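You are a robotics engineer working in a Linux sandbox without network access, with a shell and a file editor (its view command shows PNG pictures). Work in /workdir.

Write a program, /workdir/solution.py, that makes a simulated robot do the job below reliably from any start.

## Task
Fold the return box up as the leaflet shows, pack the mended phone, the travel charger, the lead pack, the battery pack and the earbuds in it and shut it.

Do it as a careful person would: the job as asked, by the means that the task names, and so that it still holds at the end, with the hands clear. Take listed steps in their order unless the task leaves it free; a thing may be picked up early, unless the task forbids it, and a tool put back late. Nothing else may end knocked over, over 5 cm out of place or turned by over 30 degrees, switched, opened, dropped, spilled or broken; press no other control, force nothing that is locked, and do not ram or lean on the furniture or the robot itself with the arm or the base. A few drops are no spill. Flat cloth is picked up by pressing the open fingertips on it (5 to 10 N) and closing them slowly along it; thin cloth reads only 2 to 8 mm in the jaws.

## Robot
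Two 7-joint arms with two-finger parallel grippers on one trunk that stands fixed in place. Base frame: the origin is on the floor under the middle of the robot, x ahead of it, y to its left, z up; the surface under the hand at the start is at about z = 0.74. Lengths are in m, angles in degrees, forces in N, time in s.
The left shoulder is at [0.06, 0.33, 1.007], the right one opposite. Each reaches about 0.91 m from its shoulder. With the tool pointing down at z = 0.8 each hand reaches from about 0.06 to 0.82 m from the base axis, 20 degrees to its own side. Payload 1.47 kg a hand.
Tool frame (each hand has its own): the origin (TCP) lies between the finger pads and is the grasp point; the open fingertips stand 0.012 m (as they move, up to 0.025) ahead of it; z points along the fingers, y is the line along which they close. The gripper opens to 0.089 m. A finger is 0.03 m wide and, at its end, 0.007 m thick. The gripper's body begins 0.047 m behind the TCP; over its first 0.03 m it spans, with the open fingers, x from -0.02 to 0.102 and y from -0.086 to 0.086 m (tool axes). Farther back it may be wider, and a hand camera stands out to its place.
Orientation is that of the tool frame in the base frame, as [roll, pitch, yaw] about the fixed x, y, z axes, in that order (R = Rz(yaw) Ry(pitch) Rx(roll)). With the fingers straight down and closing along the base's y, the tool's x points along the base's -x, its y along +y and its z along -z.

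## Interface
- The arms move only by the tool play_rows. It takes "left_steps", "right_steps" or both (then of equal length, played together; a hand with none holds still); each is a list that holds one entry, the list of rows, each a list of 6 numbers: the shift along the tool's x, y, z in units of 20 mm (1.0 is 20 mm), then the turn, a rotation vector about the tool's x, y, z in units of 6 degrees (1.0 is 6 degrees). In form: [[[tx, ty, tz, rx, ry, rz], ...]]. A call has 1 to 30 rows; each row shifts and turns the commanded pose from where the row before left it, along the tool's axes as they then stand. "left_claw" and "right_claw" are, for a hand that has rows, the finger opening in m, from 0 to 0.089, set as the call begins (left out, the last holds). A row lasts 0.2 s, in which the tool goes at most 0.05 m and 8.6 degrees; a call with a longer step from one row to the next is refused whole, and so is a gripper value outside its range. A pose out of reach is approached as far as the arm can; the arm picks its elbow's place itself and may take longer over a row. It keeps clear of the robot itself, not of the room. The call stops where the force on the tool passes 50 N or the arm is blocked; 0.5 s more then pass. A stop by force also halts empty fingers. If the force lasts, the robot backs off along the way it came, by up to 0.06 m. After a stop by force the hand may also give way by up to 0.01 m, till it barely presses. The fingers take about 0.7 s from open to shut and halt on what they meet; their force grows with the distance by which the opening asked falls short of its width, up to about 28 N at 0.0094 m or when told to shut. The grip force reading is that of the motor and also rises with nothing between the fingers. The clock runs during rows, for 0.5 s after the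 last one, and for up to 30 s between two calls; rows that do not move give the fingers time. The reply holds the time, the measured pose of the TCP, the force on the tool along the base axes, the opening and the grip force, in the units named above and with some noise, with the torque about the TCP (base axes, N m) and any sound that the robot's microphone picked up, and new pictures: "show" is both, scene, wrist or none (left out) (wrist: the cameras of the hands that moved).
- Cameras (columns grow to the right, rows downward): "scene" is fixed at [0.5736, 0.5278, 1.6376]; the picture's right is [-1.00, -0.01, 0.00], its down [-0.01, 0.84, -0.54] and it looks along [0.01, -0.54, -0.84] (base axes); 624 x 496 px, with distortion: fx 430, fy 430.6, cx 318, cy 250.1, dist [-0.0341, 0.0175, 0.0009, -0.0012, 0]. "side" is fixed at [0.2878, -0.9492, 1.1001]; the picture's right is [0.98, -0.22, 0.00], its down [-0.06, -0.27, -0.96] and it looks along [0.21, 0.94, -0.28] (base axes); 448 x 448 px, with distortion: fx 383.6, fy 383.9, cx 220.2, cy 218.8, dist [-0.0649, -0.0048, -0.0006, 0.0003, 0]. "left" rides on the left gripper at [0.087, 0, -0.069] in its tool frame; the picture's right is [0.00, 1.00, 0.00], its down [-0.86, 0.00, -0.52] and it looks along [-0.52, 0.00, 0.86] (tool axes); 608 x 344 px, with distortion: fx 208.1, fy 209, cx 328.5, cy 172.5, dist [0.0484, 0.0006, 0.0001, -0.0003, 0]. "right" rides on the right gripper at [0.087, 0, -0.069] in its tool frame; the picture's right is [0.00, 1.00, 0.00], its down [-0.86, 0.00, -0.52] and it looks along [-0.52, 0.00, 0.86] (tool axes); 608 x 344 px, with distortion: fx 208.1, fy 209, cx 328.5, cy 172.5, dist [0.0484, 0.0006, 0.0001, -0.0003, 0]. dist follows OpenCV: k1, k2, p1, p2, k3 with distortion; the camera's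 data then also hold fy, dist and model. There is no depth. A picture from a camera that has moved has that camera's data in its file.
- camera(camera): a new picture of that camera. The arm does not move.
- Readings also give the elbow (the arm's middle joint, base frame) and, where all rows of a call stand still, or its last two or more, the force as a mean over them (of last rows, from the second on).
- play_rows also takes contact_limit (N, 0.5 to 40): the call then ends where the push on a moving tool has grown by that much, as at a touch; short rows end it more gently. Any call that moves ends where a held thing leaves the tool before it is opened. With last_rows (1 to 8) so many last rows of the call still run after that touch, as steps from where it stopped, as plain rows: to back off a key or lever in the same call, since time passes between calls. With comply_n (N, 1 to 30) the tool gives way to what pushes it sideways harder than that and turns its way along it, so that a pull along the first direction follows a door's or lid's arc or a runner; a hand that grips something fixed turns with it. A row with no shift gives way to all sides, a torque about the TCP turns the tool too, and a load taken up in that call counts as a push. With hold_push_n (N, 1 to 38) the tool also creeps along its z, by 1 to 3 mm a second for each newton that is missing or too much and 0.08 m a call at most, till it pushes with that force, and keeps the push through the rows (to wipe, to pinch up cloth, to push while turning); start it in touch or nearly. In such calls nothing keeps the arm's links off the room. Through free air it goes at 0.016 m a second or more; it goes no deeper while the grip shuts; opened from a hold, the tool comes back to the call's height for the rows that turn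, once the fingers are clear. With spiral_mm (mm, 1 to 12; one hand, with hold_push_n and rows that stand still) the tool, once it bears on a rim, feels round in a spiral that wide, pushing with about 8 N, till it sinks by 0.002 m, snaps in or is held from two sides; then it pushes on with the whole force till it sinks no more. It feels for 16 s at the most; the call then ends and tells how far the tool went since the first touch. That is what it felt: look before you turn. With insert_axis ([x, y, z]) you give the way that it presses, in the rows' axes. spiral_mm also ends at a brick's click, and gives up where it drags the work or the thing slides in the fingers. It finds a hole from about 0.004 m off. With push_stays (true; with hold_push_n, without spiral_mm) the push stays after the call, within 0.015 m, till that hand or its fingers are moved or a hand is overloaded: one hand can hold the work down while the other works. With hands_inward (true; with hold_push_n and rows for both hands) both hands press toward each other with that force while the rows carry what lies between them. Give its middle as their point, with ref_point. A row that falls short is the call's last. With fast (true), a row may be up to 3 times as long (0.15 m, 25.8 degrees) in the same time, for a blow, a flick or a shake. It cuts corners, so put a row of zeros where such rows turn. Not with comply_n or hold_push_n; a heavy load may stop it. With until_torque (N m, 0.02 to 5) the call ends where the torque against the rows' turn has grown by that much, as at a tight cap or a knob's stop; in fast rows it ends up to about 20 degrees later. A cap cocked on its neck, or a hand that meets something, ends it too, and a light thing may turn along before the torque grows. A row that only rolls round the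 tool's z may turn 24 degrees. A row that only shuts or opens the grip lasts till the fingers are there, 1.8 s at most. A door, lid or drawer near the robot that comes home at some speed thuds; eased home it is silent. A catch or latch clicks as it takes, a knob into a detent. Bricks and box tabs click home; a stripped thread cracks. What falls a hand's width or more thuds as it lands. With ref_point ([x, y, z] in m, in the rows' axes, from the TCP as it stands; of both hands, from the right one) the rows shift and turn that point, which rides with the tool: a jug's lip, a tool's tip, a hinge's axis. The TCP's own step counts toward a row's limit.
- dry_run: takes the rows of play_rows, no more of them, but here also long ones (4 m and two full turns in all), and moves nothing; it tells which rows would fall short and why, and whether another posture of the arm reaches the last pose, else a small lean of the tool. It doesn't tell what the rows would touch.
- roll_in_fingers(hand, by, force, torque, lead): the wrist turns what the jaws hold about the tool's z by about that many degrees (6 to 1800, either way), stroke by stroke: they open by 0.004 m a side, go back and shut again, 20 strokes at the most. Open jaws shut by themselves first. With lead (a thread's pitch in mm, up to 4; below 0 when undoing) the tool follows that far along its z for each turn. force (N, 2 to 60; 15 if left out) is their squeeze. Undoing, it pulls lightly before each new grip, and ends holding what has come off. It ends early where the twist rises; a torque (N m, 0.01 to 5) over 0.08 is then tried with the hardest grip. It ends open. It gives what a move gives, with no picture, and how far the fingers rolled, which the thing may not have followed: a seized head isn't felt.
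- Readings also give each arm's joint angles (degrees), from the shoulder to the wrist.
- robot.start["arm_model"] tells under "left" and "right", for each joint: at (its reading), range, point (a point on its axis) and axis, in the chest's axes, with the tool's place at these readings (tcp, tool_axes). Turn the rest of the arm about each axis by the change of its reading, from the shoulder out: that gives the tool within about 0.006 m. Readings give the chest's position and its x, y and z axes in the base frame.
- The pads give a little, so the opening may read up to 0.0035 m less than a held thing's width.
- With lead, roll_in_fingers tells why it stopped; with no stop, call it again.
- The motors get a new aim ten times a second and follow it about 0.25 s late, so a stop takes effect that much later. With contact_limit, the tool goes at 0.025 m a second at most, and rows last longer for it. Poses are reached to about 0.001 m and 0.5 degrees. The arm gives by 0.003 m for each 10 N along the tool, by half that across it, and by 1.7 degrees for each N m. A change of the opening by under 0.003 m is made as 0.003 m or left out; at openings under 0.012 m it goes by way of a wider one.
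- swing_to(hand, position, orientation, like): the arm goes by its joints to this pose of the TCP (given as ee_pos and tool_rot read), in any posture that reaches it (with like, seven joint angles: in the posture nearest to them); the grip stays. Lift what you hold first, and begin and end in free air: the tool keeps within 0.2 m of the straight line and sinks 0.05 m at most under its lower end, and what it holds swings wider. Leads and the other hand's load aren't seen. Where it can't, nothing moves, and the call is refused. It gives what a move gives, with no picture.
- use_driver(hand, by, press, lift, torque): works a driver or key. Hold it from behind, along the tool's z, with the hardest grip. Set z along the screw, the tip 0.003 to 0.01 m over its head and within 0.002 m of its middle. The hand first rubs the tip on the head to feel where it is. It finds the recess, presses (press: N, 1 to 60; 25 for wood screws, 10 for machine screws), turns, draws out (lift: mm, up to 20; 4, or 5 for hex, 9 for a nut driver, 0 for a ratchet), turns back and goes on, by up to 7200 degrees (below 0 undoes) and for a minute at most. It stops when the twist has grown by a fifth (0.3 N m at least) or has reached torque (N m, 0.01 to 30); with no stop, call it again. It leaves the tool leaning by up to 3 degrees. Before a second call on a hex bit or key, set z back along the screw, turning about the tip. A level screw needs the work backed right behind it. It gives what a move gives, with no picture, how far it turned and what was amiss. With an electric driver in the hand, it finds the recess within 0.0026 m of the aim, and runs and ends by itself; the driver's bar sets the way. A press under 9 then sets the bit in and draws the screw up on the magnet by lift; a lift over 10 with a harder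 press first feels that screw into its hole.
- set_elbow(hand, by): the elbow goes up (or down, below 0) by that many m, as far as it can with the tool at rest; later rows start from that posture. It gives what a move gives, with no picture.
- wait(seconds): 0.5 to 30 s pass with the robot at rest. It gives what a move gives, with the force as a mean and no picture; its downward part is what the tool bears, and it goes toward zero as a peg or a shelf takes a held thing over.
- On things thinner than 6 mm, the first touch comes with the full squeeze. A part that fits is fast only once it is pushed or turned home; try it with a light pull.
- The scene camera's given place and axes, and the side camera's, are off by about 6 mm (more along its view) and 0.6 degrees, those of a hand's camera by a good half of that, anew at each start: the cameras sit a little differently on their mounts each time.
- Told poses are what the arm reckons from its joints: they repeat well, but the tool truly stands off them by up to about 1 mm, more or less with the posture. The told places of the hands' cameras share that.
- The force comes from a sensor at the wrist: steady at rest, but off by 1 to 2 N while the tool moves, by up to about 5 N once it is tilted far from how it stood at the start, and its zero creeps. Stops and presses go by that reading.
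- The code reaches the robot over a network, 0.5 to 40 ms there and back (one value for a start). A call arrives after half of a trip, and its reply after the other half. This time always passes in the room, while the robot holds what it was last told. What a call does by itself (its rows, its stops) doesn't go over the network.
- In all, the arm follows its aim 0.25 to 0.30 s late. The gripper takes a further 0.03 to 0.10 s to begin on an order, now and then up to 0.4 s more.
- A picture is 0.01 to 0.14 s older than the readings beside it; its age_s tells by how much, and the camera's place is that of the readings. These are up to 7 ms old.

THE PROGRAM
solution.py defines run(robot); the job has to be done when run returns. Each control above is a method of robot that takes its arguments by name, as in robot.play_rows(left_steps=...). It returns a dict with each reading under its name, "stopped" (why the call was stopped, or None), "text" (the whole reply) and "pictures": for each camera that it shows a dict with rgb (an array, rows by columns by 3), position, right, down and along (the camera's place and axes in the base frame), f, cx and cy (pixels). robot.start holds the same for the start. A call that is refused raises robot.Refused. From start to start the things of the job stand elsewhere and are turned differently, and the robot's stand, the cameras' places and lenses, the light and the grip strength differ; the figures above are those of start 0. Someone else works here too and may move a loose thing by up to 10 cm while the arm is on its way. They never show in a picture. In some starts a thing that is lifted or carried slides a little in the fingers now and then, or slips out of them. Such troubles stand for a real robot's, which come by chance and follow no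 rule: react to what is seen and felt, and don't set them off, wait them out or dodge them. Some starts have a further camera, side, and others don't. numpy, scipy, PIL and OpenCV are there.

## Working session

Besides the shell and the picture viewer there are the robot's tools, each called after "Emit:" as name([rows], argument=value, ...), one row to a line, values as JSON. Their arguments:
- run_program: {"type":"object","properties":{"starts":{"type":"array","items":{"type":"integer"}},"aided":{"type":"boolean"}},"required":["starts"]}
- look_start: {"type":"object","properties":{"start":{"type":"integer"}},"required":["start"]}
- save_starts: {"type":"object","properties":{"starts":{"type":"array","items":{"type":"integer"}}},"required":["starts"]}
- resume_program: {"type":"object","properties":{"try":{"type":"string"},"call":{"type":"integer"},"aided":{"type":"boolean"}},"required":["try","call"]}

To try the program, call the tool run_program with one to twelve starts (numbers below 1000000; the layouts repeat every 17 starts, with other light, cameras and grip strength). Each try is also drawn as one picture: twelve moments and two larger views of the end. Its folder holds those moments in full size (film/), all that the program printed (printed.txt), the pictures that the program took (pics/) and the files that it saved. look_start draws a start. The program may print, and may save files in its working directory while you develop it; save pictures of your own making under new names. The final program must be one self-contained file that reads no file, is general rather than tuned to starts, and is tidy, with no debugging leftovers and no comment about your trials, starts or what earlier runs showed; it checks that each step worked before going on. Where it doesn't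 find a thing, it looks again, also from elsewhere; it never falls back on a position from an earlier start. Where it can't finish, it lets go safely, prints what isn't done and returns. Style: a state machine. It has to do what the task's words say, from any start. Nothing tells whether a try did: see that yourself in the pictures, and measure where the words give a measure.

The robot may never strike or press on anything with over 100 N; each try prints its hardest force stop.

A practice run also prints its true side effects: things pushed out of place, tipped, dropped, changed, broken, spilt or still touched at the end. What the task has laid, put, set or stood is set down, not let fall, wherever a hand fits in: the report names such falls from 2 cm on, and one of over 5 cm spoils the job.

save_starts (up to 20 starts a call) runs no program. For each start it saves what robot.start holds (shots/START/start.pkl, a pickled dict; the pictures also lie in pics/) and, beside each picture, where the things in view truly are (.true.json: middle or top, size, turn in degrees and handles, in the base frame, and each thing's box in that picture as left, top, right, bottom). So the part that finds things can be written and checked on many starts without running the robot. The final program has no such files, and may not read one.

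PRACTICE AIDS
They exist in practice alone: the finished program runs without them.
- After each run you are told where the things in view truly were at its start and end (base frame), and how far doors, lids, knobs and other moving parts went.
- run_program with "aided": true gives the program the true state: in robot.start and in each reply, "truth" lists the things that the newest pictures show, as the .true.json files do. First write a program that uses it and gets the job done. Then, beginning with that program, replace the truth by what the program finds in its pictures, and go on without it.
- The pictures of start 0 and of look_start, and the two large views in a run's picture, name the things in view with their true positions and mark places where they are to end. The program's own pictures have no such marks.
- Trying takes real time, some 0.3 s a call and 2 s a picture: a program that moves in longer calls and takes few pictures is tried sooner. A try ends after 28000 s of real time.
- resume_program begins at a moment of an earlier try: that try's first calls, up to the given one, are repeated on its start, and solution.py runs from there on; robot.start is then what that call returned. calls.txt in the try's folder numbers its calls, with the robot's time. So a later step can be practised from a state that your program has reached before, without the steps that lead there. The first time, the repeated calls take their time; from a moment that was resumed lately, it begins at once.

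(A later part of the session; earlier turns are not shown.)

Emit:
run_program(starts=[17,18,19,20,21,22,23,24,25,27,29,31], aided=true)

```text
start 17: the program ran to its end; ended at 113 s after 58 calls; force stops 0; side effects: mended phone was let fall 3 cm into its place; picture: runs/036_start17/film.png
truly, at the start (base frame, m): return box middle [0.567, 0.0, 0.741], turned -59.0 degrees; mended phone middle [0.384, 0.333, 0.748], turned 27.0 degrees; return box inside top [0.569, 0.001, 0.743], turned -59.0 degrees; travel charger middle [0.543, 0.266, 0.751], turned -50.0 degrees; lead pack middle [0.384, -0.193, 0.75], turned -8.0 degrees; battery pack middle [0.475, -0.32, 0.748], turned 21.0 degrees; earbuds middle [0.554, -0.256, 0.751], turned -55.0 degrees; return box left side middle [0.497, 0.116, 0.741], turned to 0.0 degrees (shut 90.0, open 0.0); return box left back ear middle [0.57, 0.16, 0.741], turned to 0.0 degrees (shut 90.0, open 0.0); return box left front ear middle [0.423, 0.07, 0.741], turned to -0.0 degrees (shut 90.0, open 0.0); return box left lid wing middle [0.646, 0.194, 0.741], turned to 0.0 degrees (shut 90.0, open 0.0); return box back wall middle [0.64, 0.045, 0.741], turned to -0.0 degrees (shut 90.0, open 0.0); return box lid middle [0.709, 0.086, 0.741], turned to -0.0 degrees (shut 90.0, open 0.0); return box front wall middle [0.495, -0.044, 0.741], turned to -0.0 degrees (shut 90.0, open 0.0); return box inner wall middle [0.449, -0.072, 0.741], turned to -0.0 degrees (shut 90.0, open 0.0); power bank sleeve middle [0.58, 0.475, 0.781], turned -90.0 degrees
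truly, at the end (base frame, m): return box middle [0.567, 0.0, 0.741], turned -59.0 degrees; mended phone middle [0.589, 0.014, 0.751], turned -151.0 degrees; return box inside top [0.569, 0.001, 0.743], turned -59.0 degrees; travel charger middle [0.532, 0.017, 0.754], turned 121.0 degrees; lead pack middle [0.611, -0.065, 0.753], turned -148.0 degrees; battery pack middle [0.53, 0.066, 0.751], turned -149.0 degrees; earbuds middle [0.564, -0.039, 0.754], turned -59.0 degrees; return box left side middle [0.497, 0.116, 0.742], turned to 0.0 degrees (shut 90.0, open 0.0); return box right side middle [0.638, -0.115, 0.742], turned to 0.0 degrees (shut 90.0, open 0.0); return box left back ear middle [0.57, 0.16, 0.742], turned to 0.0 degrees (shut 90.0, open 0.0); return box right back ear middle [0.71, -0.071, 0.742], turned to 0.0 degrees (shut 90.0, open 0.0); return box left lid wing middle [0.646, 0.194, 0.742], turned to 0.0 degrees (shut 90.0, open 0.0); return box right lid wing middle [0.776, -0.018, 0.742], turned to 0.0 degrees (shut 90.0, open 0.0); return box back wall middle [0.64, 0.045, 0.741], turned to 0.0 degrees (shut 90.0, open 0.0); return box right front ear middle [0.563, -0.16, 0.742], turned to 0.0 degrees (shut 90.0, open 0.0); return box left front ear middle [0.423, 0.07, 0.742], turned to -0.0 degrees (shut 90.0, open 0.0)
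truly, parts that move: return box left side turns from 90 (shut) to 0 (open) degrees: 0 at the start, 0 to 0 on the way, 0 at the end; return box left back ear turns from 90 (shut) to 0 (open) degrees: 0 at the start, 0 to 0 on the way, 0 at the end; return box left front ear turns from 90 (shut) to 0 (open) degrees: -0 at the start, -0 to -0 on the way, -0 at the end; return box left lid wing turns from 90 (shut) to 0 (open) degrees: 0 at the start, 0 to 0 on the way, 0 at the end; return box back wall turns from 90 (shut) to 0 (open) degrees: -0 at the start, -0 to -0 on the way, 0 at the end; return box lid turns from 90 (shut) to 0 (open) degrees: -0 at the start, -0 to -0 on the way, -0 at the end; return box front wall turns from 90 (shut) to 0 (open) degrees: -0 at the start, -0 to -0 on the way, 0 at the end; return box inner wall turns from 90 (shut) to 0 (open) degrees: -0 at the start, -0 to -0 on the way, -0 at the end

start 18: the program ran to its end; ended at 3 s after 2 calls; force stops 0; side effects: none; picture: runs/036_start18/film.png
truly, at the start (base frame, m): return box middle [0.47, -0.106, 0.741], turned -88.0 degrees; mended phone middle [0.393, 0.131, 0.748], turned 157.0 degrees; return box inside top [0.472, -0.106, 0.743], turned -88.0 degrees; travel charger middle [0.648, 0.107, 0.751], turned -15.0 degrees; lead pack middle [0.411, -0.424, 0.75], turned -148.0 degrees; battery pack middle [0.552, -0.388, 0.748], turned 17.0 degrees; earbuds middle [0.472, -0.337, 0.751], turned 130.0 degrees; return box left front ear middle [0.379, 0.026, 0.741], turned to -0.0 degrees (shut 90.0, open 0.0); return box left side middle [0.466, 0.029, 0.741], turned to 0.0 degrees (shut 90.0, open 0.0); return box left back ear middle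 [0.551, 0.031, 0.741], turned to 0.0 degrees (shut 90.0, open 0.0); return box leaflet middle [0.704, -0.502, 0.873], turned -89.0 degrees; return box front wall middle [0.385, -0.109, 0.741], turned to -0.0 degrees (shut 90.0, open 0.0); return box wall top middle [0.358, -0.11, 0.741], turned to -0.0 degrees (shut 90.0, open 0.0); return box right front ear middle [0.387, -0.244, 0.741], turned to -0.0 degrees (shut 90.0, open 0.0); return box inner wall middle [0.332, -0.11, 0.741], turned to -0.0 degrees (shut 90.0, open 0.0); return box right side middle [0.474, -0.241, 0.741], turned to 0.0 degrees (shut 90.0, open 0.0)
truly, at the end (base frame, m): return box middle [0.47, -0.106, 0.741], turned -88.0 degrees; mended phone middle [0.393, 0.131, 0.748], turned 157.0 degrees; return box inside top [0.472, -0.106, 0.743], turned -88.0 degrees; travel charger middle [0.648, 0.107, 0.751], turned -15.0 degrees; lead pack middle [0.411, -0.424, 0.75], turned -148.0 degrees; battery pack middle [0.552, -0.388, 0.748], turned 17.0 degrees; earbuds middle [0.472, -0.337, 0.751], turned 130.0 degrees; return box left side middle [0.466, 0.029, 0.741], turned to 0.0 degrees (shut 90.0, open 0.0); return box left front ear middle [0.379, 0.026, 0.741], turned to -0.0 degrees (shut 90.0, open 0.0); return box right side middle [0.474, -0.241, 0.741], turned to 0.0 degrees (shut 90.0, open 0.0); return box right front ear middle [0.387, -0.244, 0.741], turned to -0.0 degrees (shut 90.0, open 0.0); return box left back ear middle [0.551, 0.031, 0.741], turned to 0.0 degrees (shut 90.0, open 0.0); return box right back ear middle [0.559, -0.239, 0.741], turned to 0.0 degrees (shut 90.0, open 0.0); return box front wall middle [0.385, -0.109, 0.741], turned to -0.0 degrees (shut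 90.0, open 0.0); return box wall top middle [0.358, -0.11, 0.741], turned to -0.0 degrees (shut 90.0, open 0.0); return box inner wall middle [0.332, -0.11, 0.741], turned to -0.0 degrees (shut 90.0, open 0.0)
truly, parts that move: return box left front ear turns from 90 (shut) to 0 (open) degrees: -0 at the start, -0 to -0 on the way, -0 at the end; return box left side turns from 90 (shut) to 0 (open) degrees: 0 at the start, 0 to 0 on the way, 0 at the end; return box left back ear turns from 90 (shut) to 0 (open) degrees: 0 at the start, 0 to 0 on the way, 0 at the end; return box front wall turns from 90 (shut) to 0 (open) degrees: -0 at the start, -0 to -0 on the way, -0 at the end; return box wall top turns from 90 (shut) to 0 (open) degrees: -0 at the start, -0 to -0 on the way, -0 at the end; return box right front ear turns from 90 (shut) to 0 (open) degrees: -0 at the start, -0 to -0 on the way, -0 at the end; return box inner wall turns from 90 (shut) to 0 (open) degrees: -0 at the start, -0 to -0 on the way, -0 at the end; return box right side turns from 90 (shut) to 0 (open) degrees: 0 at the start, 0 to 0 on the way, 0 at the end

start 19: the program ran to its end; ended at 122 s after 61 calls; force stops 0; side effects: none; picture: runs/036_start19/film.png
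truly, at the start (base frame, m): return box middle [0.544, -0.044, 0.741], turned -68.0 degrees; mended phone middle [0.603, 0.241, 0.748], turned 157.0 degrees; return box inside top [0.545, -0.043, 0.743], turned -68.0 degrees; travel charger middle [0.502, 0.198, 0.751], turned 107.0 degrees; lead pack middle [0.441, -0.316, 0.75], turned -10.0 degrees; battery pack middle [0.563, -0.303, 0.748], turned -67.0 degrees; earbuds middle [0.633, -0.231, 0.751], turned -83.0 degrees; return box right front ear middle [0.513, -0.201, 0.741], turned to -0.0 degrees (shut 90.0, open 0.0); return box leaflet middle [0.778, -0.451, 0.873], turned -88.0 degrees; return box right side middle [0.594, -0.169, 0.741], turned to 0.0 degrees (shut 90.0, open 0.0); return box left side middle [0.493, 0.082, 0.741], turned to 0.0 degrees (shut 90.0, open 0.0); return box right back ear middle [0.673, -0.137, 0.741], turned to 0.0 degrees (shut 90.0, open 0.0); return box left front ear middle [0.412, 0.049, 0.741], turned to -0.0 degrees (shut 90.0, open 0.0); return box left back ear middle [0.572, 0.113, 0.741], turned to 0.0 degrees (shut 90.0, open 0.0); return box front wall middle [0.465, -0.075, 0.741], turned to -0.0 degrees (shut 90.0, open 0.0); return box wall top middle [0.44, -0.085, 0.741], turned to -0.0 degrees (shut 90.0, open 0.0)
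truly, at the end (base frame, m): return box middle [0.544, -0.044, 0.741], turned -68.0 degrees; mended phone middle [0.567, -0.035, 0.751], turned 22.0 degrees; return box inside top [0.545, -0.043, 0.743], turned -68.0 degrees; travel charger middle [0.51, -0.024, 0.754], turned -68.0 degrees; lead pack middle [0.575, -0.113, 0.753], turned -158.0 degrees; battery pack middle [0.517, 0.028, 0.751], turned -158.0 degrees; earbuds middle [0.533, -0.081, 0.754], turned 112.0 degrees; return box left side middle [0.493, 0.082, 0.742], turned to 0.0 degrees (shut 90.0, open 0.0); return box left back ear middle [0.572, 0.113, 0.742], turned to 0.0 degrees (shut 90.0, open 0.0); return box right side middle [0.594, -0.169, 0.742], turned to 0.0 degrees (shut 90.0, open 0.0); return box right back ear middle [0.673, -0.137, 0.742], turned to 0.0 degrees (shut 90.0, open 0.0); return box back wall middle [0.623, -0.012, 0.742], turned to 0.0 degrees (shut 90.0, open 0.0); return box left lid wing middle [0.653, 0.134, 0.742], turned to 0.0 degrees (shut 90.0, open 0.0); return box left front ear middle [0.412, 0.049, 0.742], turned to 0.0 degrees (shut 90.0, open 0.0); return box right lid wing middle [0.746, -0.096, 0.742], turned to 0.0 degrees (shut 90.0, open 0.0); return box right front ear middle [0.513, -0.202, 0.742], turned to 0.0 degrees (shut 90.0, open 0.0)
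truly, parts that move: return box right front ear turns from 90 (shut) to 0 (open) degrees: -0 at the start, -0 to -0 on the way, 0 at the end; return box right side turns from 90 (shut) to 0 (open) degrees: 0 at the start, 0 to 0 on the way, 0 at the end; return box left side turns from 90 (shut) to 0 (open) degrees: 0 at the start, 0 to 0 on the way, 0 at the end; return box right back ear turns from 90 (shut) to 0 (open) degrees: 0 at the start, 0 to 0 on the way, 0 at the end; return box left front ear turns from 90 (shut) to 0 (open) degrees: -0 at the start, -0 to -0 on the way, 0 at the end; return box left back ear turns from 90 (shut) to 0 (open) degrees: 0 at the start, 0 to 0 on the way, 0 at the end; return box front wall turns from 90 (shut) to 0 (open) degrees: -0 at the start, -0 to -0 on the way, 0 at the end; return box wall top turns from 90 (shut) to 0 (open) degrees: -0 at the start, -0 to -0 on the way, -0 at the end

start 20: the program ran to its end; ended at 120 s after 62 calls; force stops 0; side effects: none; picture: runs/036_start20/film.png
truly, at the start (base frame, m): return box middle [0.49, 0.008, 0.741], turned -93.0 degrees; mended phone middle [0.486, 0.217, 0.748], turned 61.0 degrees; return box inside top [0.491, 0.008, 0.743], turned -93.0 degrees; travel charger middle [0.617, 0.27, 0.751], turned -141.0 degrees; lead pack middle [0.46, -0.296, 0.75], turned -52.0 degrees; battery pack middle [0.602, -0.211, 0.748], turned 92.0 degrees; earbuds middle [0.601, -0.31, 0.751], turned -92.0 degrees; return box right front ear middle [0.395, -0.122, 0.741], turned to -0.0 degrees (shut 90.0, open 0.0); return box right side middle [0.482, -0.127, 0.741], turned to 0.0 degrees (shut 90.0, open 0.0); return box left front ear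 middle [0.41, 0.148, 0.741], turned to -0.0 degrees (shut 90.0, open 0.0); return box left side middle [0.498, 0.143, 0.741], turned to 0.0 degrees (shut 90.0, open 0.0); return box right back ear middle [0.567, -0.132, 0.741], turned to 0.0 degrees (shut 90.0, open 0.0); return box front wall middle [0.405, 0.013, 0.741], turned to -0.0 degrees (shut 90.0, open 0.0); return box wall top middle [0.378, 0.014, 0.741], turned to -0.0 degrees (shut 90.0, open 0.0); return box left back ear middle [0.582, 0.138, 0.741], turned to 0.0 degrees (shut 90.0, open 0.0); return box inner wall middle [0.351, 0.016, 0.741], turned to -0.0 degrees (shut 90.0, open 0.0)
truly, at the end (base frame, m): return box middle [0.49, 0.008, 0.741], turned -93.0 degrees; mended phone middle [0.513, 0.006, 0.751], turned 177.0 degrees; return box inside top [0.492, 0.008, 0.743], turned -93.0 degrees; travel charger middle [0.466, 0.044, 0.754], turned -93.0 degrees; lead pack middle [0.487, -0.069, 0.753], turned 177.0 degrees; battery pack middle [0.496, 0.087, 0.751], turned 176.0 degrees; earbuds middle [0.466, -0.019, 0.754], turned 87.0 degrees; return box left side middle [0.498, 0.143, 0.742], turned to 0.0 degrees (shut 90.0, open 0.0); return box left back ear middle [0.582, 0.138, 0.742], turned to 0.0 degrees (shut 90.0, open 0.0); return box right side middle [0.482, -0.127, 0.742], turned to 0.0 degrees (shut 90.0, open 0.0); return box right back ear middle [0.567, -0.132, 0.742], turned to 0.0 degrees (shut 90.0, open 0.0); return box left lid wing middle [0.665, 0.122, 0.741], turned to 0.0 degrees (shut 90.0, open 0.0); return box left front ear middle [0.41, 0.148, 0.742], turned to 0.0 degrees (shut 90.0, open 0.0); return box back wall middle [0.575, 0.003, 0.741], turned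 to 0.0 degrees (shut 90.0, open 0.0); return box right front ear middle [0.395, -0.122, 0.742], turned to -0.0 degrees (shut 90.0, open 0.0); return box right lid wing middle [0.651, -0.126, 0.742], turned to 0.0 degrees (shut 90.0, open 0.0)
truly, parts that move: return box right front ear turns from 90 (shut) to 0 (open) degrees: -0 at the start, -0 to -0 on the way, -0 at the end; return box right side turns from 90 (shut) to 0 (open) degrees: 0 at the start, 0 to 0 on the way, 0 at the end; return box left front ear turns from 90 (shut) to 0 (open) degrees: -0 at the start, -0 to -0 on the way, 0 at the end; return box left side turns from 90 (shut) to 0 (open) degrees: 0 at the start, 0 to 0 on the way, 0 at the end; return box right back ear turns from 90 (shut) to 0 (open) degrees: 0 at the start, 0 to 0 on the way, 0 at the end; return box front wall turns from 90 (shut) to 0 (open) degrees: -0 at the start, -0 to -0 on the way, 0 at the end; return box wall top turns from 90 (shut) to 0 (open) degrees: -0 at the start, -0 to -0 on the way, -0 at the end; return box left back ear turns from 90 (shut) to 0 (open) degrees: 0 at the start, 0 to 0 on the way, 0 at the end

start 21: the program ran to its end; ended at 126 s after 63 calls; force stops 0; side effects: none; picture: runs/036_start21/film.png
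truly, at the start (base frame, m): return box middle [0.527, -0.004, 0.741], turned -100.0 degrees; mended phone middle [0.358, 0.249, 0.748], turned -172.0 degrees; return box inside top [0.529, -0.004, 0.743], turned -100.0 degrees; travel charger middle [0.483, 0.274, 0.751], turned 145.0 degrees; lead pack middle [0.342, -0.242, 0.75], turned 78.0 degrees; battery pack middle [0.353, -0.144, 0.748], turned -74.0 degrees; earbuds middle [0.473, -0.319, 0.751], turned 159.0 degrees; return box left front ear middle [0.465, 0.144, 0.741], turned to -0.0 degrees (shut 90.0, open 0.0); return box right front ear middle [0.417, -0.121, 0.741], turned to -0.0 degrees (shut 90.0, open 0.0); return box left side middle [0.551, 0.129, 0.741], turned to 0.0 degrees (shut 90.0, open 0.0); return box right side middle [0.503, -0.137, 0.741], turned to 0.0 degrees (shut 90.0, open 0.0); return box wall top middle [0.417, 0.016, 0.741], turned to -0.0 degrees (shut 90.0, open 0.0); return box inner wall middle [0.391, 0.021, 0.741], turned to -0.0 degrees (shut 90.0, open 0.0); return box front wall middle [0.444, 0.011, 0.741], turned to -0.0 degrees (shut 90.0, open 0.0); return box right back ear middle [0.587, -0.152, 0.741], turned to 0.0 degrees (shut 90.0, open 0.0); return box left back ear middle [0.635, 0.114, 0.741], turned to 0.0 degrees (shut 90.0, open 0.0)
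truly, at the end (base frame, m): return box middle [0.527, -0.004, 0.741], turned -100.0 degrees; mended phone middle [0.552, -0.009, 0.751], turned -10.0 degrees; return box inside top [0.529, -0.004, 0.743], turned -100.0 degrees; travel charger middle [0.51, 0.033, 0.754], turned -100.0 degrees; lead pack middle [0.515, -0.08, 0.753], turned 170.0 degrees; battery pack middle [0.542, 0.073, 0.751], turned -10.0 degrees; earbuds middle [0.498, -0.027, 0.754], turned 80.0 degrees; return box right side middle [0.503, -0.137, 0.742], turned to 0.0 degrees (shut 90.0, open 0.0); return box left side middle [0.551, 0.129, 0.742], turned to 0.0 degrees (shut 90.0, open 0.0); return box right back ear middle [0.587, -0.152, 0.742], turned to 0.0 degrees (shut 90.0, open 0.0); return box left back ear middle [0.635, 0.114, 0.742], turned to 0.0 degrees (shut 90.0, open 0.0); return box back wall middle [0.611, -0.019, 0.741], turned to 0.0 degrees (shut 90.0, open 0.0); return box right lid wing middle [0.671, -0.156, 0.741], turned to 0.0 degrees (shut 90.0, open 0.0); return box right front ear middle [0.417, -0.121, 0.742], turned to 0.0 degrees (shut 90.0, open 0.0); return box left lid wing middle [0.715, 0.088, 0.741], turned to 0.0 degrees (shut 90.0, open 0.0); return box left front ear middle [0.465, 0.144, 0.742], turned to 0.0 degrees (shut 90.0, open 0.0)
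truly, parts that move: return box left front ear turns from 90 (shut) to 0 (open) degrees: -0 at the start, -0 to -0 on the way, 0 at the end; return box right front ear turns from 90 (shut) to 0 (open) degrees: -0 at the start, -0 to -0 on the way, 0 at the end; return box left side turns from 90 (shut) to 0 (open) degrees: 0 at the start, 0 to 0 on the way, 0 at the end; return box right side turns from 90 (shut) to 0 (open) degrees: 0 at the start, 0 to 0 on the way, 0 at the end; return box wall top turns from 90 (shut) to 0 (open) degrees: -0 at the start, -0 to -0 on the way, -0 at the end; return box inner wall turns from 90 (shut) to 0 (open) degrees: -0 at the start, -0 to -0 on the way, -0 at the end; return box front wall turns from 90 (shut) to 0 (open) degrees: -0 at the start, -0 to -0 on the way, 0 at the end; return box right back ear turns from 90 (shut) to 0 (open) degrees: 0 at the start, 0 to 0 on the way, 0 at the end

start 22: the program ran to its end; ended at 112 s after 50 calls; force stops 0; side effects: battery pack was let fall 4 cm into its place; picture: runs/036_start22/film.png
truly, at the start (base frame, m): return box middle [0.533, 0.039, 0.741], turned -98.0 degrees; mended phone middle [0.56, 0.284, 0.748], turned -178.0 degrees; return box inside top [0.534, 0.038, 0.743], turned -98.0 degrees; travel charger middle [0.813, 0.24, 0.751], turned 29.0 degrees; lead pack middle [0.488, -0.175, 0.75], turned -106.0 degrees; battery pack middle [0.517, -0.275, 0.748], turned 12.0 degrees; earbuds middle [0.615, -0.278, 0.751], turned -72.0 degrees; return box left front ear middle [0.465, 0.185, 0.741], turned to -0.0 degrees (shut 90.0, open 0.0); return box right side middle [0.514, -0.095, 0.741], turned to 0.0 degrees (shut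 90.0, open 0.0); return box right back ear middle [0.598, -0.107, 0.741], turned to 0.0 degrees (shut 90.0, open 0.0); return box wall top middle [0.422, 0.054, 0.741], turned to -0.0 degrees (shut 90.0, open 0.0); return box inner wall middle [0.395, 0.058, 0.741], turned to -0.0 degrees (shut 90.0, open 0.0); return box left side middle [0.552, 0.172, 0.741], turned to 0.0 degrees (shut 90.0, open 0.0); return box front wall middle [0.448, 0.051, 0.741], turned to -0.0 degrees (shut 90.0, open 0.0); return box right front ear middle [0.427, -0.083, 0.741], turned to -0.0 degrees (shut 90.0, open 0.0); return box right lid wing middle [0.682, -0.108, 0.741], turned to 0.0 degrees (shut 90.0, open 0.0)
truly, at the end (base frame, m): return box middle [0.533, 0.039, 0.741], turned -98.0 degrees; mended phone middle [0.555, 0.035, 0.751], turned -9.0 degrees; return box inside top [0.534, 0.038, 0.743], turned -98.0 degrees; travel charger middle [0.813, 0.24, 0.751], turned 29.0 degrees; lead pack middle [0.523, -0.038, 0.753], turned -8.0 degrees; battery pack middle [0.542, 0.114, 0.751], turned 172.0 degrees; earbuds middle [0.505, 0.013, 0.754], turned 82.0 degrees; return box right side middle [0.514, -0.095, 0.742], turned to 0.0 degrees (shut 90.0, open 0.0); return box left side middle [0.552, 0.172, 0.742], turned to 0.0 degrees (shut 90.0, open 0.0); return box right back ear middle [0.598, -0.107, 0.742], turned to 0.0 degrees (shut 90.0, open 0.0); return box left back ear middle [0.635, 0.16, 0.742], turned to 0.0 degrees (shut 90.0, open 0.0); return box right front ear middle [0.427, -0.083, 0.742], turned to 0.0 degrees (shut 90.0, open 0.0); return box right lid wing middle [0.682, -0.108, 0.742], turned to 0.0 degrees (shut 90.0, open 0.0); return box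 back wall middle [0.617, 0.027, 0.741], turned to 0.0 degrees (shut 90.0, open 0.0); return box left front ear middle [0.465, 0.185, 0.742], turned to -0.0 degrees (shut 90.0, open 0.0); return box left lid wing middle [0.716, 0.138, 0.742], turned to 0.0 degrees (shut 90.0, open 0.0)
truly, parts that move: return box left front ear turns from 90 (shut) to 0 (open) degrees: -0 at the start, -0 to -0 on the way, -0 at the end; return box right side turns from 90 (shut) to 0 (open) degrees: 0 at the start, 0 to 0 on the way, 0 at the end; return box right back ear turns from 90 (shut) to 0 (open) degrees: 0 at the start, 0 to 0 on the way, 0 at the end; return box wall top turns from 90 (shut) to 0 (open) degrees: -0 at the start, -0 to -0 on the way, -0 at the end; return box inner wall turns from 90 (shut) to 0 (open) degrees: -0 at the start, -0 to -0 on the way, -0 at the end; return box left side turns from 90 (shut) to 0 (open) degrees: 0 at the start, 0 to 0 on the way, 0 at the end; return box front wall turns from 90 (shut) to 0 (open) degrees: -0 at the start, -0 to -0 on the way, 0 at the end; return box right front ear turns from 90 (shut) to 0 (open) degrees: -0 at the start, -0 to -0 on the way, 0 at the end

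start 23: the program ran to its end; ended at 137 s after 63 calls; force stops 0; side effects: none; picture: runs/036_start23/film.png
truly, at the start (base frame, m): return box middle [0.506, -0.004, 0.741], turned -81.0 degrees; mended phone middle [0.641, 0.231, 0.748], turned 93.0 degrees; return box inside top [0.508, -0.004, 0.743], turned -81.0 degrees; travel charger middle [0.473, 0.28, 0.751], turned -98.0 degrees; lead pack middle [0.447, -0.226, 0.75], turned 107.0 degrees; battery pack middle [0.618, -0.249, 0.748], turned -139.0 degrees; earbuds middle [0.469, -0.313, 0.751], turned -166.0 degrees; return box left back ear middle [0.567, 0.143, 0.741], turned to 0.0 degrees (shut 90.0, open 0.0); return box left lid wing middle [0.651, 0.146, 0.741], turned to 0.0 degrees (shut 90.0, open 0.0); return box left side middle [0.484, 0.129, 0.741], turned to 0.0 degrees (shut 90.0, open 0.0); return box lid middle [0.669, 0.023, 0.741], turned to -0.0 degrees (shut 90.0, open 0.0); return box back wall middle [0.59, 0.01, 0.741], turned to -0.0 degrees (shut 90.0, open 0.0); power bank sleeve middle [0.63, 0.425, 0.781], turned -90.0 degrees; return box lid flap middle [0.744, 0.035, 0.741], turned to 0.0 degrees (shut 90.0, open 0.0); return box left front ear middle [0.398, 0.115, 0.741], turned to -0.0 degrees (shut 90.0, open 0.0); power bank lid middle [0.54, 0.425, 0.751], turned -90.0 degrees
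truly, at the end (base frame, m): return box middle [0.506, -0.004, 0.741], turned -81.0 degrees; mended phone middle [0.53, 0.001, 0.751], turned 9.0 degrees; return box inside top [0.508, -0.004, 0.743], turned -81.0 degrees; travel charger middle [0.477, 0.026, 0.754], turned 99.0 degrees; lead pack middle [0.52, -0.08, 0.753], turned -171.0 degrees; battery pack middle [0.494, 0.074, 0.751], turned 9.0 degrees; earbuds middle [0.486, -0.035, 0.754], turned 99.0 degrees; return box right side middle [0.528, -0.137, 0.742], turned to 0.0 degrees (shut 90.0, open 0.0); return box right back ear middle [0.611, -0.123, 0.742], turned to 0.0 degrees (shut 90.0, open 0.0); return box left side middle [0.484, 0.129, 0.742], turned to 0.0 degrees (shut 90.0, open 0.0); return box left back ear middle [0.567, 0.143, 0.742], turned to 0.0 degrees (shut 90.0, open 0.0); return box back wall middle [0.59, 0.01, 0.741], turned to 0.0 degrees (shut 90.0, open 0.0); return box right lid wing middle [0.692, -0.099, 0.741], turned to 0.0 degrees (shut 90.0, open 0.0); return box left lid wing middle [0.651, 0.146, 0.741], turned to 0.0 degrees (shut 90.0, open 0.0); return box right front ear middle [0.442, -0.151, 0.742], turned to 0.0 degrees (shut 90.0, open 0.0); return box left front ear middle [0.398, 0.115, 0.742], turned to 0.0 degrees (shut 90.0, open 0.0)
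truly, parts that move: return box left back ear turns from 90 (shut) to 0 (open) degrees: 0 at the start, 0 to 0 on the way, 0 at the end; return box left lid wing turns from 90 (shut) to 0 (open) degrees: 0 at the start, 0 to 0 on the way, 0 at the end; return box left side turns from 90 (shut) to 0 (open) degrees: 0 at the start, 0 to 0 on the way, 0 at the end; return box lid turns from 90 (shut) to 0 (open) degrees: -0 at the start, -0 to -0 on the way, -0 at the end; return box back wall turns from 90 (shut) to 0 (open) degrees: -0 at the start, -0 to -0 on the way, 0 at the end; return box lid flap turns from 90 (shut) to 0 (open) degrees: 0 at the start, 0 to 0 on the way, 0 at the end; return box left front ear turns from 90 (shut) to 0 (open) degrees: -0 at the start, -0 to -0 on the way, 0 at the end; return box right side turns from 90 (shut) to 0 (open) degrees: 0 at the start, 0 to 0 on the way, 0 at the end

start 24: the program ran to its end; ended at 120 s after 61 calls; force stops 0; side effects: none; picture: runs/036_start24/film.png
truly, at the start (base frame, m): return box middle [0.498, 0.029, 0.741], turned -71.0 degrees; mended phone middle [0.498, 0.342, 0.748], turned -1.0 degrees; return box inside top [0.499, 0.03, 0.743], turned -71.0 degrees; travel charger middle [0.575, 0.285, 0.751], turned -83.0 degrees; lead pack middle [0.411, -0.248, 0.75], turned 18.0 degrees; battery pack middle [0.499, -0.206, 0.748], turned 160.0 degrees; earbuds middle [0.599, -0.152, 0.751], turned -2.0 degrees; return box left side middle [0.453, 0.157, 0.741], turned to 0.0 degrees (shut 90.0, open 0.0); return box left front ear middle [0.371, 0.128, 0.741], turned to -0.0 degrees (shut 90.0, open 0.0); return box left back ear middle [0.534, 0.184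, 0.741], turned to 0.0 degrees (shut 90.0, open 0.0); return box right front ear middle [0.46, -0.127, 0.741], turned to -0.0 degrees (shut 90.0, open 0.0); return box right side middle [0.542, -0.098, 0.741], turned to 0.0 degrees (shut 90.0, open 0.0); return box front wall middle [0.417, 0.001, 0.741], turned to -0.0 degrees (shut 90.0, open 0.0); return box wall top middle [0.392, -0.008, 0.741], turned to -0.0 degrees (shut 90.0, open 0.0); return box inner wall middle [0.367, -0.016, 0.741], turned to -0.0 degrees (shut 90.0, open 0.0); return box left lid wing middle [0.616, 0.202, 0.741], turned to 0.0 degrees (shut 90.0, open 0.0)
truly, at the end (base frame, m): return box middle [0.498, 0.029, 0.741], turned -71.0 degrees; mended phone middle [0.521, 0.038, 0.751], turned -161.0 degrees; return box inside top [0.5, 0.029, 0.743], turned -71.0 degrees; travel charger middle [0.637, 0.263, 0.751], turned -83.0 degrees; lead pack middle [0.526, -0.045, 0.753], turned -161.0 degrees; battery pack middle [0.473, 0.103, 0.751], turned 20.0 degrees; earbuds middle [0.484, -0.007, 0.754], turned -71.0 degrees; return box right side middle [0.543, -0.099, 0.742], turned to 0.0 degrees (shut 90.0, open 0.0); return box left side middle [0.454, 0.156, 0.742], turned to 0.0 degrees (shut 90.0, open 0.0); return box right back ear middle [0.623, -0.071, 0.742], turned to 0.0 degrees (shut 90.0, open 0.0); return box left back ear middle [0.534, 0.184, 0.742], turned to 0.0 degrees (shut 90.0, open 0.0); return box right front ear middle [0.46, -0.128, 0.742], turned to 0.0 degrees (shut 90.0, open 0.0); return box left lid wing middle [0.616, 0.201, 0.742], turned to -0.0 degrees (shut 90.0, open 0.0); return box right lid wing middle [0.698, -0.033, 0.742], turned to 0.0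 degrees (shut 90.0, open 0.0); return box back wall middle [0.579, 0.057, 0.741], turned to 0.0 degrees (shut 90.0, open 0.0); return box left front ear middle [0.371, 0.127, 0.742], turned to 0.0 degrees (shut 90.0, open 0.0)
truly, parts that move: return box left side turns from 90 (shut) to 0 (open) degrees: 0 at the start, 0 to 0 on the way, 0 at the end; return box left front ear turns from 90 (shut) to 0 (open) degrees: -0 at the start, -0 to -0 on the way, 0 at the end; return box left back ear turns from 90 (shut) to 0 (open) degrees: 0 at the start, 0 to 0 on the way, 0 at the end; return box right front ear turns from 90 (shut) to 0 (open) degrees: -0 at the start, -0 to -0 on the way, 0 at the end; return box right side turns from 90 (shut) to 0 (open) degrees: 0 at the start, 0 to 0 on the way, 0 at the end; return box front wall turns from 90 (shut) to 0 (open) degrees: -0 at the start, -0 to -0 on the way, 0 at the end; return box wall top turns from 90 (shut) to 0 (open) degrees: -0 at the start, -0 to -0 on the way, -0 at the end; return box inner wall turns from 90 (shut) to 0 (open) degrees: -0 at the start, -0 to -0 on the way, -0 at the end

start 25: the program ran to its end; ended at 119 s after 61 calls; force stops 0; side effects: none; picture: runs/036_start25/film.png
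truly, at the start (base frame, m): return box middle [0.393, 0.117, 0.741], turned -79.0 degrees; mended phone middle [0.594, 0.314, 0.748], turned -158.0 degrees; return box inside top [0.395, 0.117, 0.743], turned -79.0 degrees; travel charger middle [0.453, 0.411, 0.751], turned -110.0 degrees; lead pack middle [0.419, -0.117, 0.75], turned 152.0 degrees; battery pack middle [0.408, -0.297, 0.748], turned 31.0 degrees; earbuds middle [0.468, -0.188, 0.751], turned -9.0 degrees; return box leaflet middle [0.637, -0.305, 0.873], turned -90.0 degrees; return box left side middle [0.367, 0.249, 0.741], turned to 0.0 degrees (shut 90.0, open 0.0); return box left back ear middle [0.45, 0.265, 0.741], turned to 0.0 degrees (shut 90.0, open 0.0); return box right back ear middle [0.502, 0.001, 0.741], turned to 0.0 degrees (shut 90.0, open 0.0); return box right lid wing middle [0.582, 0.027, 0.741], turned to 0.0 degrees (shut 90.0, open 0.0); return box back wall middle [0.477, 0.133, 0.741], turned to -0.0 degrees (shut 90.0, open 0.0); return box left front ear middle [0.281, 0.233, 0.741], turned to -0.0 degrees (shut 90.0, open 0.0); return box left lid wing middle [0.534, 0.271, 0.741], turned to 0.0 degrees (shut 90.0, open 0.0); return box right side middle [0.419, -0.016, 0.741], turned to 0.0 degrees (shut 90.0, open 0.0)
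truly, at the end (base frame, m): return box middle [0.392, 0.117, 0.741], turned -79.0 degrees; mended phone middle [0.415, 0.121, 0.751], turned 11.0 degrees; return box inside top [0.394, 0.117, 0.743], turned -79.0 degrees; travel charger middle [0.455, 0.417, 0.751], turned -110.0 degrees; lead pack middle [0.41, 0.042, 0.753], turned 11.0 degrees; battery pack middle [0.378, 0.195, 0.751], turned -169.0 degrees; earbuds middle [0.374, 0.085, 0.754], turned -79.0 degrees; return box left side middle [0.366, 0.249, 0.742], turned to 0.0 degrees (shut 90.0, open 0.0); return box right side middle [0.419, -0.016, 0.742], turned to 0.0 degrees (shut 90.0, open 0.0); return box left back ear middle [0.449, 0.265, 0.742], turned to 0.0 degrees (shut 90.0, open 0.0); return box right back ear middle [0.502, 0.001, 0.742], turned to 0.0 degrees (shut 90.0, open 0.0); return box back wall middle [0.476, 0.133, 0.741], turned to 0.0 degrees (shut 90.0, open 0.0); return box right front ear middle [0.333, -0.033, 0.742], turned to 0.0 degrees (shut 90.0, open 0.0); return box left lid wing middle [0.533, 0.271, 0.742], turned to -0.0 degrees (shut 90.0, open 0.0); return box left front ear middle [0.281, 0.232, 0.742], turned to 0.0 degrees (shut 90.0, open 0.0); return box right lid wing middle [0.581, 0.027, 0.742], turned to -0.0 degrees (shut 90.0, open 0.0)
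truly, parts that move: return box left side turns from 90 (shut) to 0 (open) degrees: 0 at the start, 0 to 0 on the way, 0 at the end; return box left back ear turns from 90 (shut) to 0 (open) degrees: 0 at the start, 0 to 0 on the way, 0 at the end; return box right back ear turns from 90 (shut) to 0 (open) degrees: 0 at the start, 0 to 0 on the way, 0 at the end; return box right lid wing turns from 90 (shut) to 0 (open) degrees: 0 at the start, 0 to 0 on the way, -0 at the end; return box back wall turns from 90 (shut) to 0 (open) degrees: -0 at the start, -0 to -0 on the way, 0 at the end; return box left front ear turns from 90 (shut) to 0 (open) degrees: -0 at the start, -0 to -0 on the way, 0 at the end; return box left lid wing turns from 90 (shut) to 0 (open) degrees: 0 at the start, 0 to 0 on the way, -0 at the end; return box right side turns from 90 (shut) to 0 (open) degrees: 0 at the start, 0 to 0 on the way, 0 at the end

start 27: the program ran to its end; ended at 3 s after 2 calls; force stops 0; side effects: none; picture: runs/036_start27/film.png
truly, at the start (base frame, m): return box middle [0.524, -0.111, 0.741], turned -79.0 degrees; mended phone middle [0.479, 0.127, 0.748], turned -146.0 degrees; return box inside top [0.525, -0.111, 0.743], turned -79.0 degrees; travel charger middle [0.721, 0.127, 0.751], turned -79.0 degrees; lead pack middle [0.512, -0.464, 0.75], turned 29.0 degrees; battery pack middle [0.442, -0.372, 0.748], turned -126.0 degrees; earbuds middle [0.521, -0.355, 0.751], turned 168.0 degrees; return box right front ear middle [0.463, -0.26, 0.741], turned to -0.0 degrees (shut 90.0, open 0.0); return box left front ear middle [0.412, 0.005, 0.741], turned to -0.0 degrees (shut 90.0, open 0.0); return box right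 side middle [0.549, -0.244, 0.741], turned to 0.0 degrees (shut 90.0, open 0.0); return box left side middle [0.498, 0.022, 0.741], turned to 0.0 degrees (shut 90.0, open 0.0); return box inner wall middle [0.387, -0.137, 0.741], turned to -0.0 degrees (shut 90.0, open 0.0); return box wall top middle [0.413, -0.132, 0.741], turned to -0.0 degrees (shut 90.0, open 0.0); return box front wall middle [0.44, -0.127, 0.741], turned to -0.0 degrees (shut 90.0, open 0.0); return box right back ear middle [0.632, -0.228, 0.741], turned to 0.0 degrees (shut 90.0, open 0.0); return box left back ear middle [0.581, 0.037, 0.741], turned to 0.0 degrees (shut 90.0, open 0.0)
truly, at the end (base frame, m): return box middle [0.524, -0.111, 0.741], turned -79.0 degrees; mended phone middle [0.479, 0.127, 0.748], turned -146.0 degrees; return box inside top [0.525, -0.111, 0.743], turned -79.0 degrees; travel charger middle [0.721, 0.127, 0.751], turned -79.0 degrees; lead pack middle [0.512, -0.464, 0.75], turned 29.0 degrees; battery pack middle [0.442, -0.372, 0.748], turned -126.0 degrees; earbuds middle [0.521, -0.355, 0.751], turned 168.0 degrees; return box left side middle [0.498, 0.022, 0.741], turned to 0.0 degrees (shut 90.0, open 0.0); return box right side middle [0.549, -0.244, 0.741], turned to 0.0 degrees (shut 90.0, open 0.0); return box left front ear middle [0.412, 0.005, 0.741], turned to -0.0 degrees (shut 90.0, open 0.0); return box right front ear middle [0.463, -0.26, 0.741], turned to -0.0 degrees (shut 90.0, open 0.0); return box right back ear middle [0.632, -0.228, 0.741], turned to 0.0 degrees (shut 90.0, open 0.0); return box left back ear middle [0.581, 0.037, 0.741], turned to 0.0 degrees (shut 90.0, open 0.0); return box front wall middle [0.44, -0.127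, 0.741], turned to -0.0 degrees (shut 90.0, open 0.0); return box wall top middle [0.413, -0.132, 0.741], turned to -0.0 degrees (shut 90.0, open 0.0); return box inner wall middle [0.387, -0.137, 0.741], turned to -0.0 degrees (shut 90.0, open 0.0)
truly, parts that move: return box right front ear turns from 90 (shut) to 0 (open) degrees: -0 at the start, -0 to -0 on the way, -0 at the end; return box left front ear turns from 90 (shut) to 0 (open) degrees: -0 at the start, -0 to -0 on the way, -0 at the end; return box right side turns from 90 (shut) to 0 (open) degrees: 0 at the start, 0 to 0 on the way, 0 at the end; return box left side turns from 90 (shut) to 0 (open) degrees: 0 at the start, 0 to 0 on the way, 0 at the end; return box inner wall turns from 90 (shut) to 0 (open) degrees: -0 at the start, -0 to -0 on the way, -0 at the end; return box wall top turns from 90 (shut) to 0 (open) degrees: -0 at the start, -0 to -0 on the way, -0 at the end; return box front wall turns from 90 (shut) to 0 (open) degrees: -0 at the start, -0 to -0 on the way, -0 at the end; return box right back ear turns from 90 (shut) to 0 (open) degrees: 0 at the start, 0 to 0 on the way, 0 at the end

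start 29: the program ran to its end; ended at 129 s after 63 calls; force stops 0; side effects: none; picture: runs/036_start29/film.png
truly, at the start (base frame, m): return box middle [0.5, -0.079, 0.741], turned -66.0 degrees; mended phone middle [0.346, 0.232, 0.748], turned -146.0 degrees; return box inside top [0.501, -0.078, 0.743], turned -66.0 degrees; travel charger middle [0.477, 0.174, 0.751], turned -47.0 degrees; lead pack middle [0.396, -0.298, 0.75], turned -71.0 degrees; battery pack middle [0.503, -0.305, 0.748], turned -90.0 degrees; earbuds middle [0.517, -0.407, 0.751], turned 116.0 degrees; return box left side middle [0.444, 0.044, 0.741], turned to 0.0 degrees (shut 90.0, open 0.0); return box left back ear middle [0.522, 0.079, 0.741], turned to 0.0 degrees (shut 90.0, open 0.0); return box left front ear middle [0.365, 0.008, 0.741], turned to -0.0 degrees (shut 90.0, open 0.0); return box left lid wing middle [0.602, 0.103, 0.741], turned to 0.0 degrees (shut 90.0, open 0.0); return box back wall middle [0.578, -0.044, 0.741], turned to -0.0 degrees (shut 90.0, open 0.0); return box front wall middle [0.422, -0.114, 0.741], turned to -0.0 degrees (shut 90.0, open 0.0); return box right front ear middle [0.476, -0.238, 0.741], turned to -0.0 degrees (shut 90.0, open 0.0); return box lid middle [0.651, -0.011, 0.741], turned to -0.0 degrees (shut 90.0, open 0.0); return box wall top middle [0.398, -0.125, 0.741], turned to -0.0 degrees (shut 90.0, open 0.0)
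truly, at the end (base frame, m): return box middle [0.5, -0.079, 0.741], turned -66.0 degrees; mended phone middle [0.522, -0.069, 0.751], turned 24.0 degrees; return box inside top [0.502, -0.078, 0.743], turned -66.0 degrees; travel charger middle [0.464, -0.056, 0.754], turned 114.0 degrees; lead pack middle [0.534, -0.148, 0.753], turned 24.0 degrees; battery pack middle [0.47, -0.007, 0.751], turned 24.0 degrees; earbuds middle [0.49, -0.115, 0.754], turned 115.0 degrees; return box left side middle [0.444, 0.044, 0.742], turned to 0.0 degrees (shut 90.0, open 0.0); return box left back ear middle [0.522, 0.079, 0.742], turned to 0.0 degrees (shut 90.0, open 0.0); return box right side middle [0.556, -0.202, 0.742], turned to 0.0 degrees (shut 90.0, open 0.0); return box right back ear middle [0.633, -0.167, 0.742], turned to 0.0 degrees (shut 90.0, open 0.0); return box left lid wing middle [0.602, 0.103, 0.742], turned to 0.0 degrees (shut 90.0, open 0.0); return box back wall middle [0.578, -0.044, 0.741], turned to 0.0 degrees (shut 90.0, open 0.0); return box left front ear middle [0.365, 0.008, 0.742], turned to 0.0 degrees (shut 90.0, open 0.0); return box right lid wing middle [0.704, -0.123, 0.742], turned to 0.0 degrees (shut 90.0, open 0.0); return box right front ear middle [0.476, -0.238, 0.742], turned to 0.0 degrees (shut 90.0, open 0.0)
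truly, parts that move: return box left side turns from 90 (shut) to 0 (open) degrees: 0 at the start, 0 to 0 on the way, 0 at the end; return box left back ear turns from 90 (shut) to 0 (open) degrees: 0 at the start, 0 to 0 on the way, 0 at the end; return box left front ear turns from 90 (shut) to 0 (open) degrees: -0 at the start, -0 to -0 on the way, 0 at the end; return box left lid wing turns from 90 (shut) to 0 (open) degrees: 0 at the start, 0 to 0 on the way, 0 at the end; return box back wall turns from 90 (shut) to 0 (open) degrees: -0 at the start, -0 to -0 on the way, 0 at the end; return box front wall turns from 90 (shut) to 0 (open) degrees: -0 at the start, -0 to -0 on the way, 0 at the end; return box right front ear turns from 90 (shut) to 0 (open) degrees: -0 at the start, -0 to -0 on the way, 0 at the end; return box lid turns from 90 (shut) to 0 (open) degrees: -0 at the start, -0 to -0 on the way, -0 at the end

start 31: the program ran to its end; ended at 117 s after 63 calls; force stops 0; side effects: none; picture: runs/036_start31/film.png
truly, at the start (base frame, m): return box middle [0.473, -0.032, 0.741], turned -57.0 degrees; mended phone middle [0.35, 0.234, 0.748], turned 178.0 degrees; return box inside top [0.475, -0.031, 0.743], turned -57.0 degrees; travel charger middle [0.424, 0.195, 0.751], turned 39.0 degrees; lead pack middle [0.348, -0.247, 0.75], turned -68.0 degrees; battery pack middle [0.441, -0.399, 0.748], turned 143.0 degrees; earbuds middle [0.474, -0.264, 0.751], turned 84.0 degrees; return box left side middle [0.399, 0.082, 0.741], turned to 0.0 degrees (shut 90.0, open 0.0); return box left front ear middle [0.326, 0.034, 0.741], turned to -0.0 degrees (shut 90.0, open 0.0); return box left back ear middle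 [0.471, 0.128, 0.741], turned to 0.0 degrees (shut 90.0, open 0.0); return box right front ear middle [0.474, -0.193, 0.741], turned to -0.0 degrees (shut 90.0, open 0.0); return box front wall middle [0.402, -0.078, 0.741], turned to -0.0 degrees (shut 90.0, open 0.0); return box wall top middle [0.379, -0.093, 0.741], turned to -0.0 degrees (shut 90.0, open 0.0); return box inner wall middle [0.357, -0.107, 0.741], turned to -0.0 degrees (shut 90.0, open 0.0); return box back wall middle [0.545, 0.015, 0.741], turned to -0.0 degrees (shut 90.0, open 0.0); return box left lid wing middle [0.546, 0.164, 0.741], turned to 0.0 degrees (shut 90.0, open 0.0)
truly, at the end (base frame, m): return box middle [0.473, -0.032, 0.741], turned -57.0 degrees; mended phone middle [0.493, -0.02, 0.751], turned 33.0 degrees; return box inside top [0.475, -0.031, 0.743], turned -57.0 degrees; travel charger middle [0.437, -0.017, 0.754], turned 123.0 degrees; lead pack middle [0.519, -0.096, 0.753], turned -147.0 degrees; battery pack middle [0.433, 0.035, 0.751], turned 33.0 degrees; earbuds middle [0.47, -0.07, 0.754], turned -57.0 degrees; return box left side middle [0.399, 0.082, 0.742], turned to 0.0 degrees (shut 90.0, open 0.0); return box right side middle [0.547, -0.145, 0.742], turned to 0.0 degrees (shut 90.0, open 0.0); return box left back ear middle [0.471, 0.128, 0.742], turned to 0.0 degrees (shut 90.0, open 0.0); return box right back ear middle [0.618, -0.099, 0.742], turned to 0.0 degrees (shut 90.0, open 0.0); return box left lid wing middle [0.546, 0.164, 0.742], turned to 0.0 degrees (shut 90.0, open 0.0); return box back wall middle [0.545, 0.015, 0.741], turned to 0.0 degrees (shut 90.0, open 0.0); return box right lid wing middle [0.682, -0.044, 0.742], turned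 to 0.0 degrees (shut 90.0, open 0.0); return box left front ear middle [0.326, 0.034, 0.742], turned to 0.0 degrees (shut 90.0, open 0.0); return box right front ear middle [0.474, -0.192, 0.742], turned to 0.0 degrees (shut 90.0, open 0.0)
truly, parts that move: return box left side turns from 90 (shut) to 0 (open) degrees: 0 at the start, 0 to 0 on the way, 0 at the end; return box left front ear turns from 90 (shut) to 0 (open) degrees: -0 at the start, -0 to -0 on the way, 0 at the end; return box left back ear turns from 90 (shut) to 0 (open) degrees: 0 at the start, 0 to 0 on the way, 0 at the end; return box right front ear turns from 90 (shut) to 0 (open) degrees: -0 at the start, -0 to -0 on the way, 0 at the end; return box front wall turns from 90 (shut) to 0 (open) degrees: -0 at the start, -0 to -0 on the way, 0 at the end; return box wall top turns from 90 (shut) to 0 (open) degrees: -0 at the start, -0 to -0 on the way, -0 at the end; return box inner wall turns from 90 (shut) to 0 (open) degrees: -0 at the start, -0 to -0 on the way, -0 at the end; return box back wall turns from 90 (shut) to 0 (open) degrees: -0 at the start, -0 to -0 on the way, 0 at the end
```

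```bash
cd /workdir; grep -h "^box\|TROUBLE\|SLIPPED\|Trace\|touch" -A0 runs/036_*/log.txt | cut -c1-220
```

```text
box [-0.1 -0.8  0.5] {'left': array([-1.2,  0.3,  2. ,  0.1,  0.1, -0.6]), 'right': array([ 0.8,  4.3,  0. , -0.2, -0.2,  0.2])} (1343, 1395)
--
TROUBLE the arm was held up: out of reach
--
Traceback (most recent call last):
--
box [-0.5 -0.5 -0.2] {'left': array([ 2.1, -1.6, -5.6,  0.2,  0.1, -0.1]), 'right': array([ 1.5, -1.8, -2.5, -0.3,  0.1, -0.3])} (1287, 1347)
--
box [-1.2  0.7 -0.5] {'left': array([ 1.7, -0.7, -0.8, -0.2,  0.1,  0.5]), 'right': array([ 5.2, -3.4, -1.2, -0.1, -0. ,  0.4])} (1376, 1442)
--
box [-0.7  0.3 -0.3] {'left': array([-1.7,  2.8, -0.7,  0.1, -0.2,  0.1]), 'right': array([-1. , -1.7, -4. , -0.1, -0.1, -0.3])} (1348, 1412)
--
box [-1.6 -0.4 -0.2] {'left': array([-1.2, -0.8,  0.8, -0. , -0.1, -0.2]), 'right': array([ 2.7,  0.1,  0. , -0.1, -0.1, -0.1])} (1266, 1324)
--
TROUBLE the arm was held up: out of reach
--
TROUBLE the arm was held up: out of reach
--
box [-1.   0.9  0.3] {'left': array([ 2.1, -0.7,  1.8, -0.1,  0.3,  0.4]), 'right': array([-0.2, -1.2,  2.9, -0.2, -0.1,  0.1])} (1273, 1329)
--
box [-1.4 -0.3  0.3] {'left': array([ 0.3, -2. , -4.3, -0.1, -0.1, -0.4]), 'right': array([ 1.7,  0.8,  0.9,  0.1, -0.2, -0.1])} (1349, 1414)
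--
box [-1.6  0.9  0. ] {'left': array([-1.2,  2.3,  3.2, -0.3,  0.6,  0.3]), 'right': array([ 0.6, -1. ,  0.8, -0.4, -0.1, -0.3])} (1198, 1247)
--
touch
--
Traceback (most recent call last):
--
box [-0.4  0.8  0.4] {'left': array([-1.3, -2.8, -1.2,  0.1,  0. , -0. ]), 'right': array([-0.6,  2.6,  9.2, -0.3, -0.3,  0.2])} (1344, 1409)
--
box [-0.2  0.4  0.1] {'left': array([ 0.1, -2. ,  2.2,  0.1, -0. ,  0.5]), 'right': array([ 1.6,  1.2,  1.2, -0.2, -0.3, -0.1])} (1374, 1426)
```

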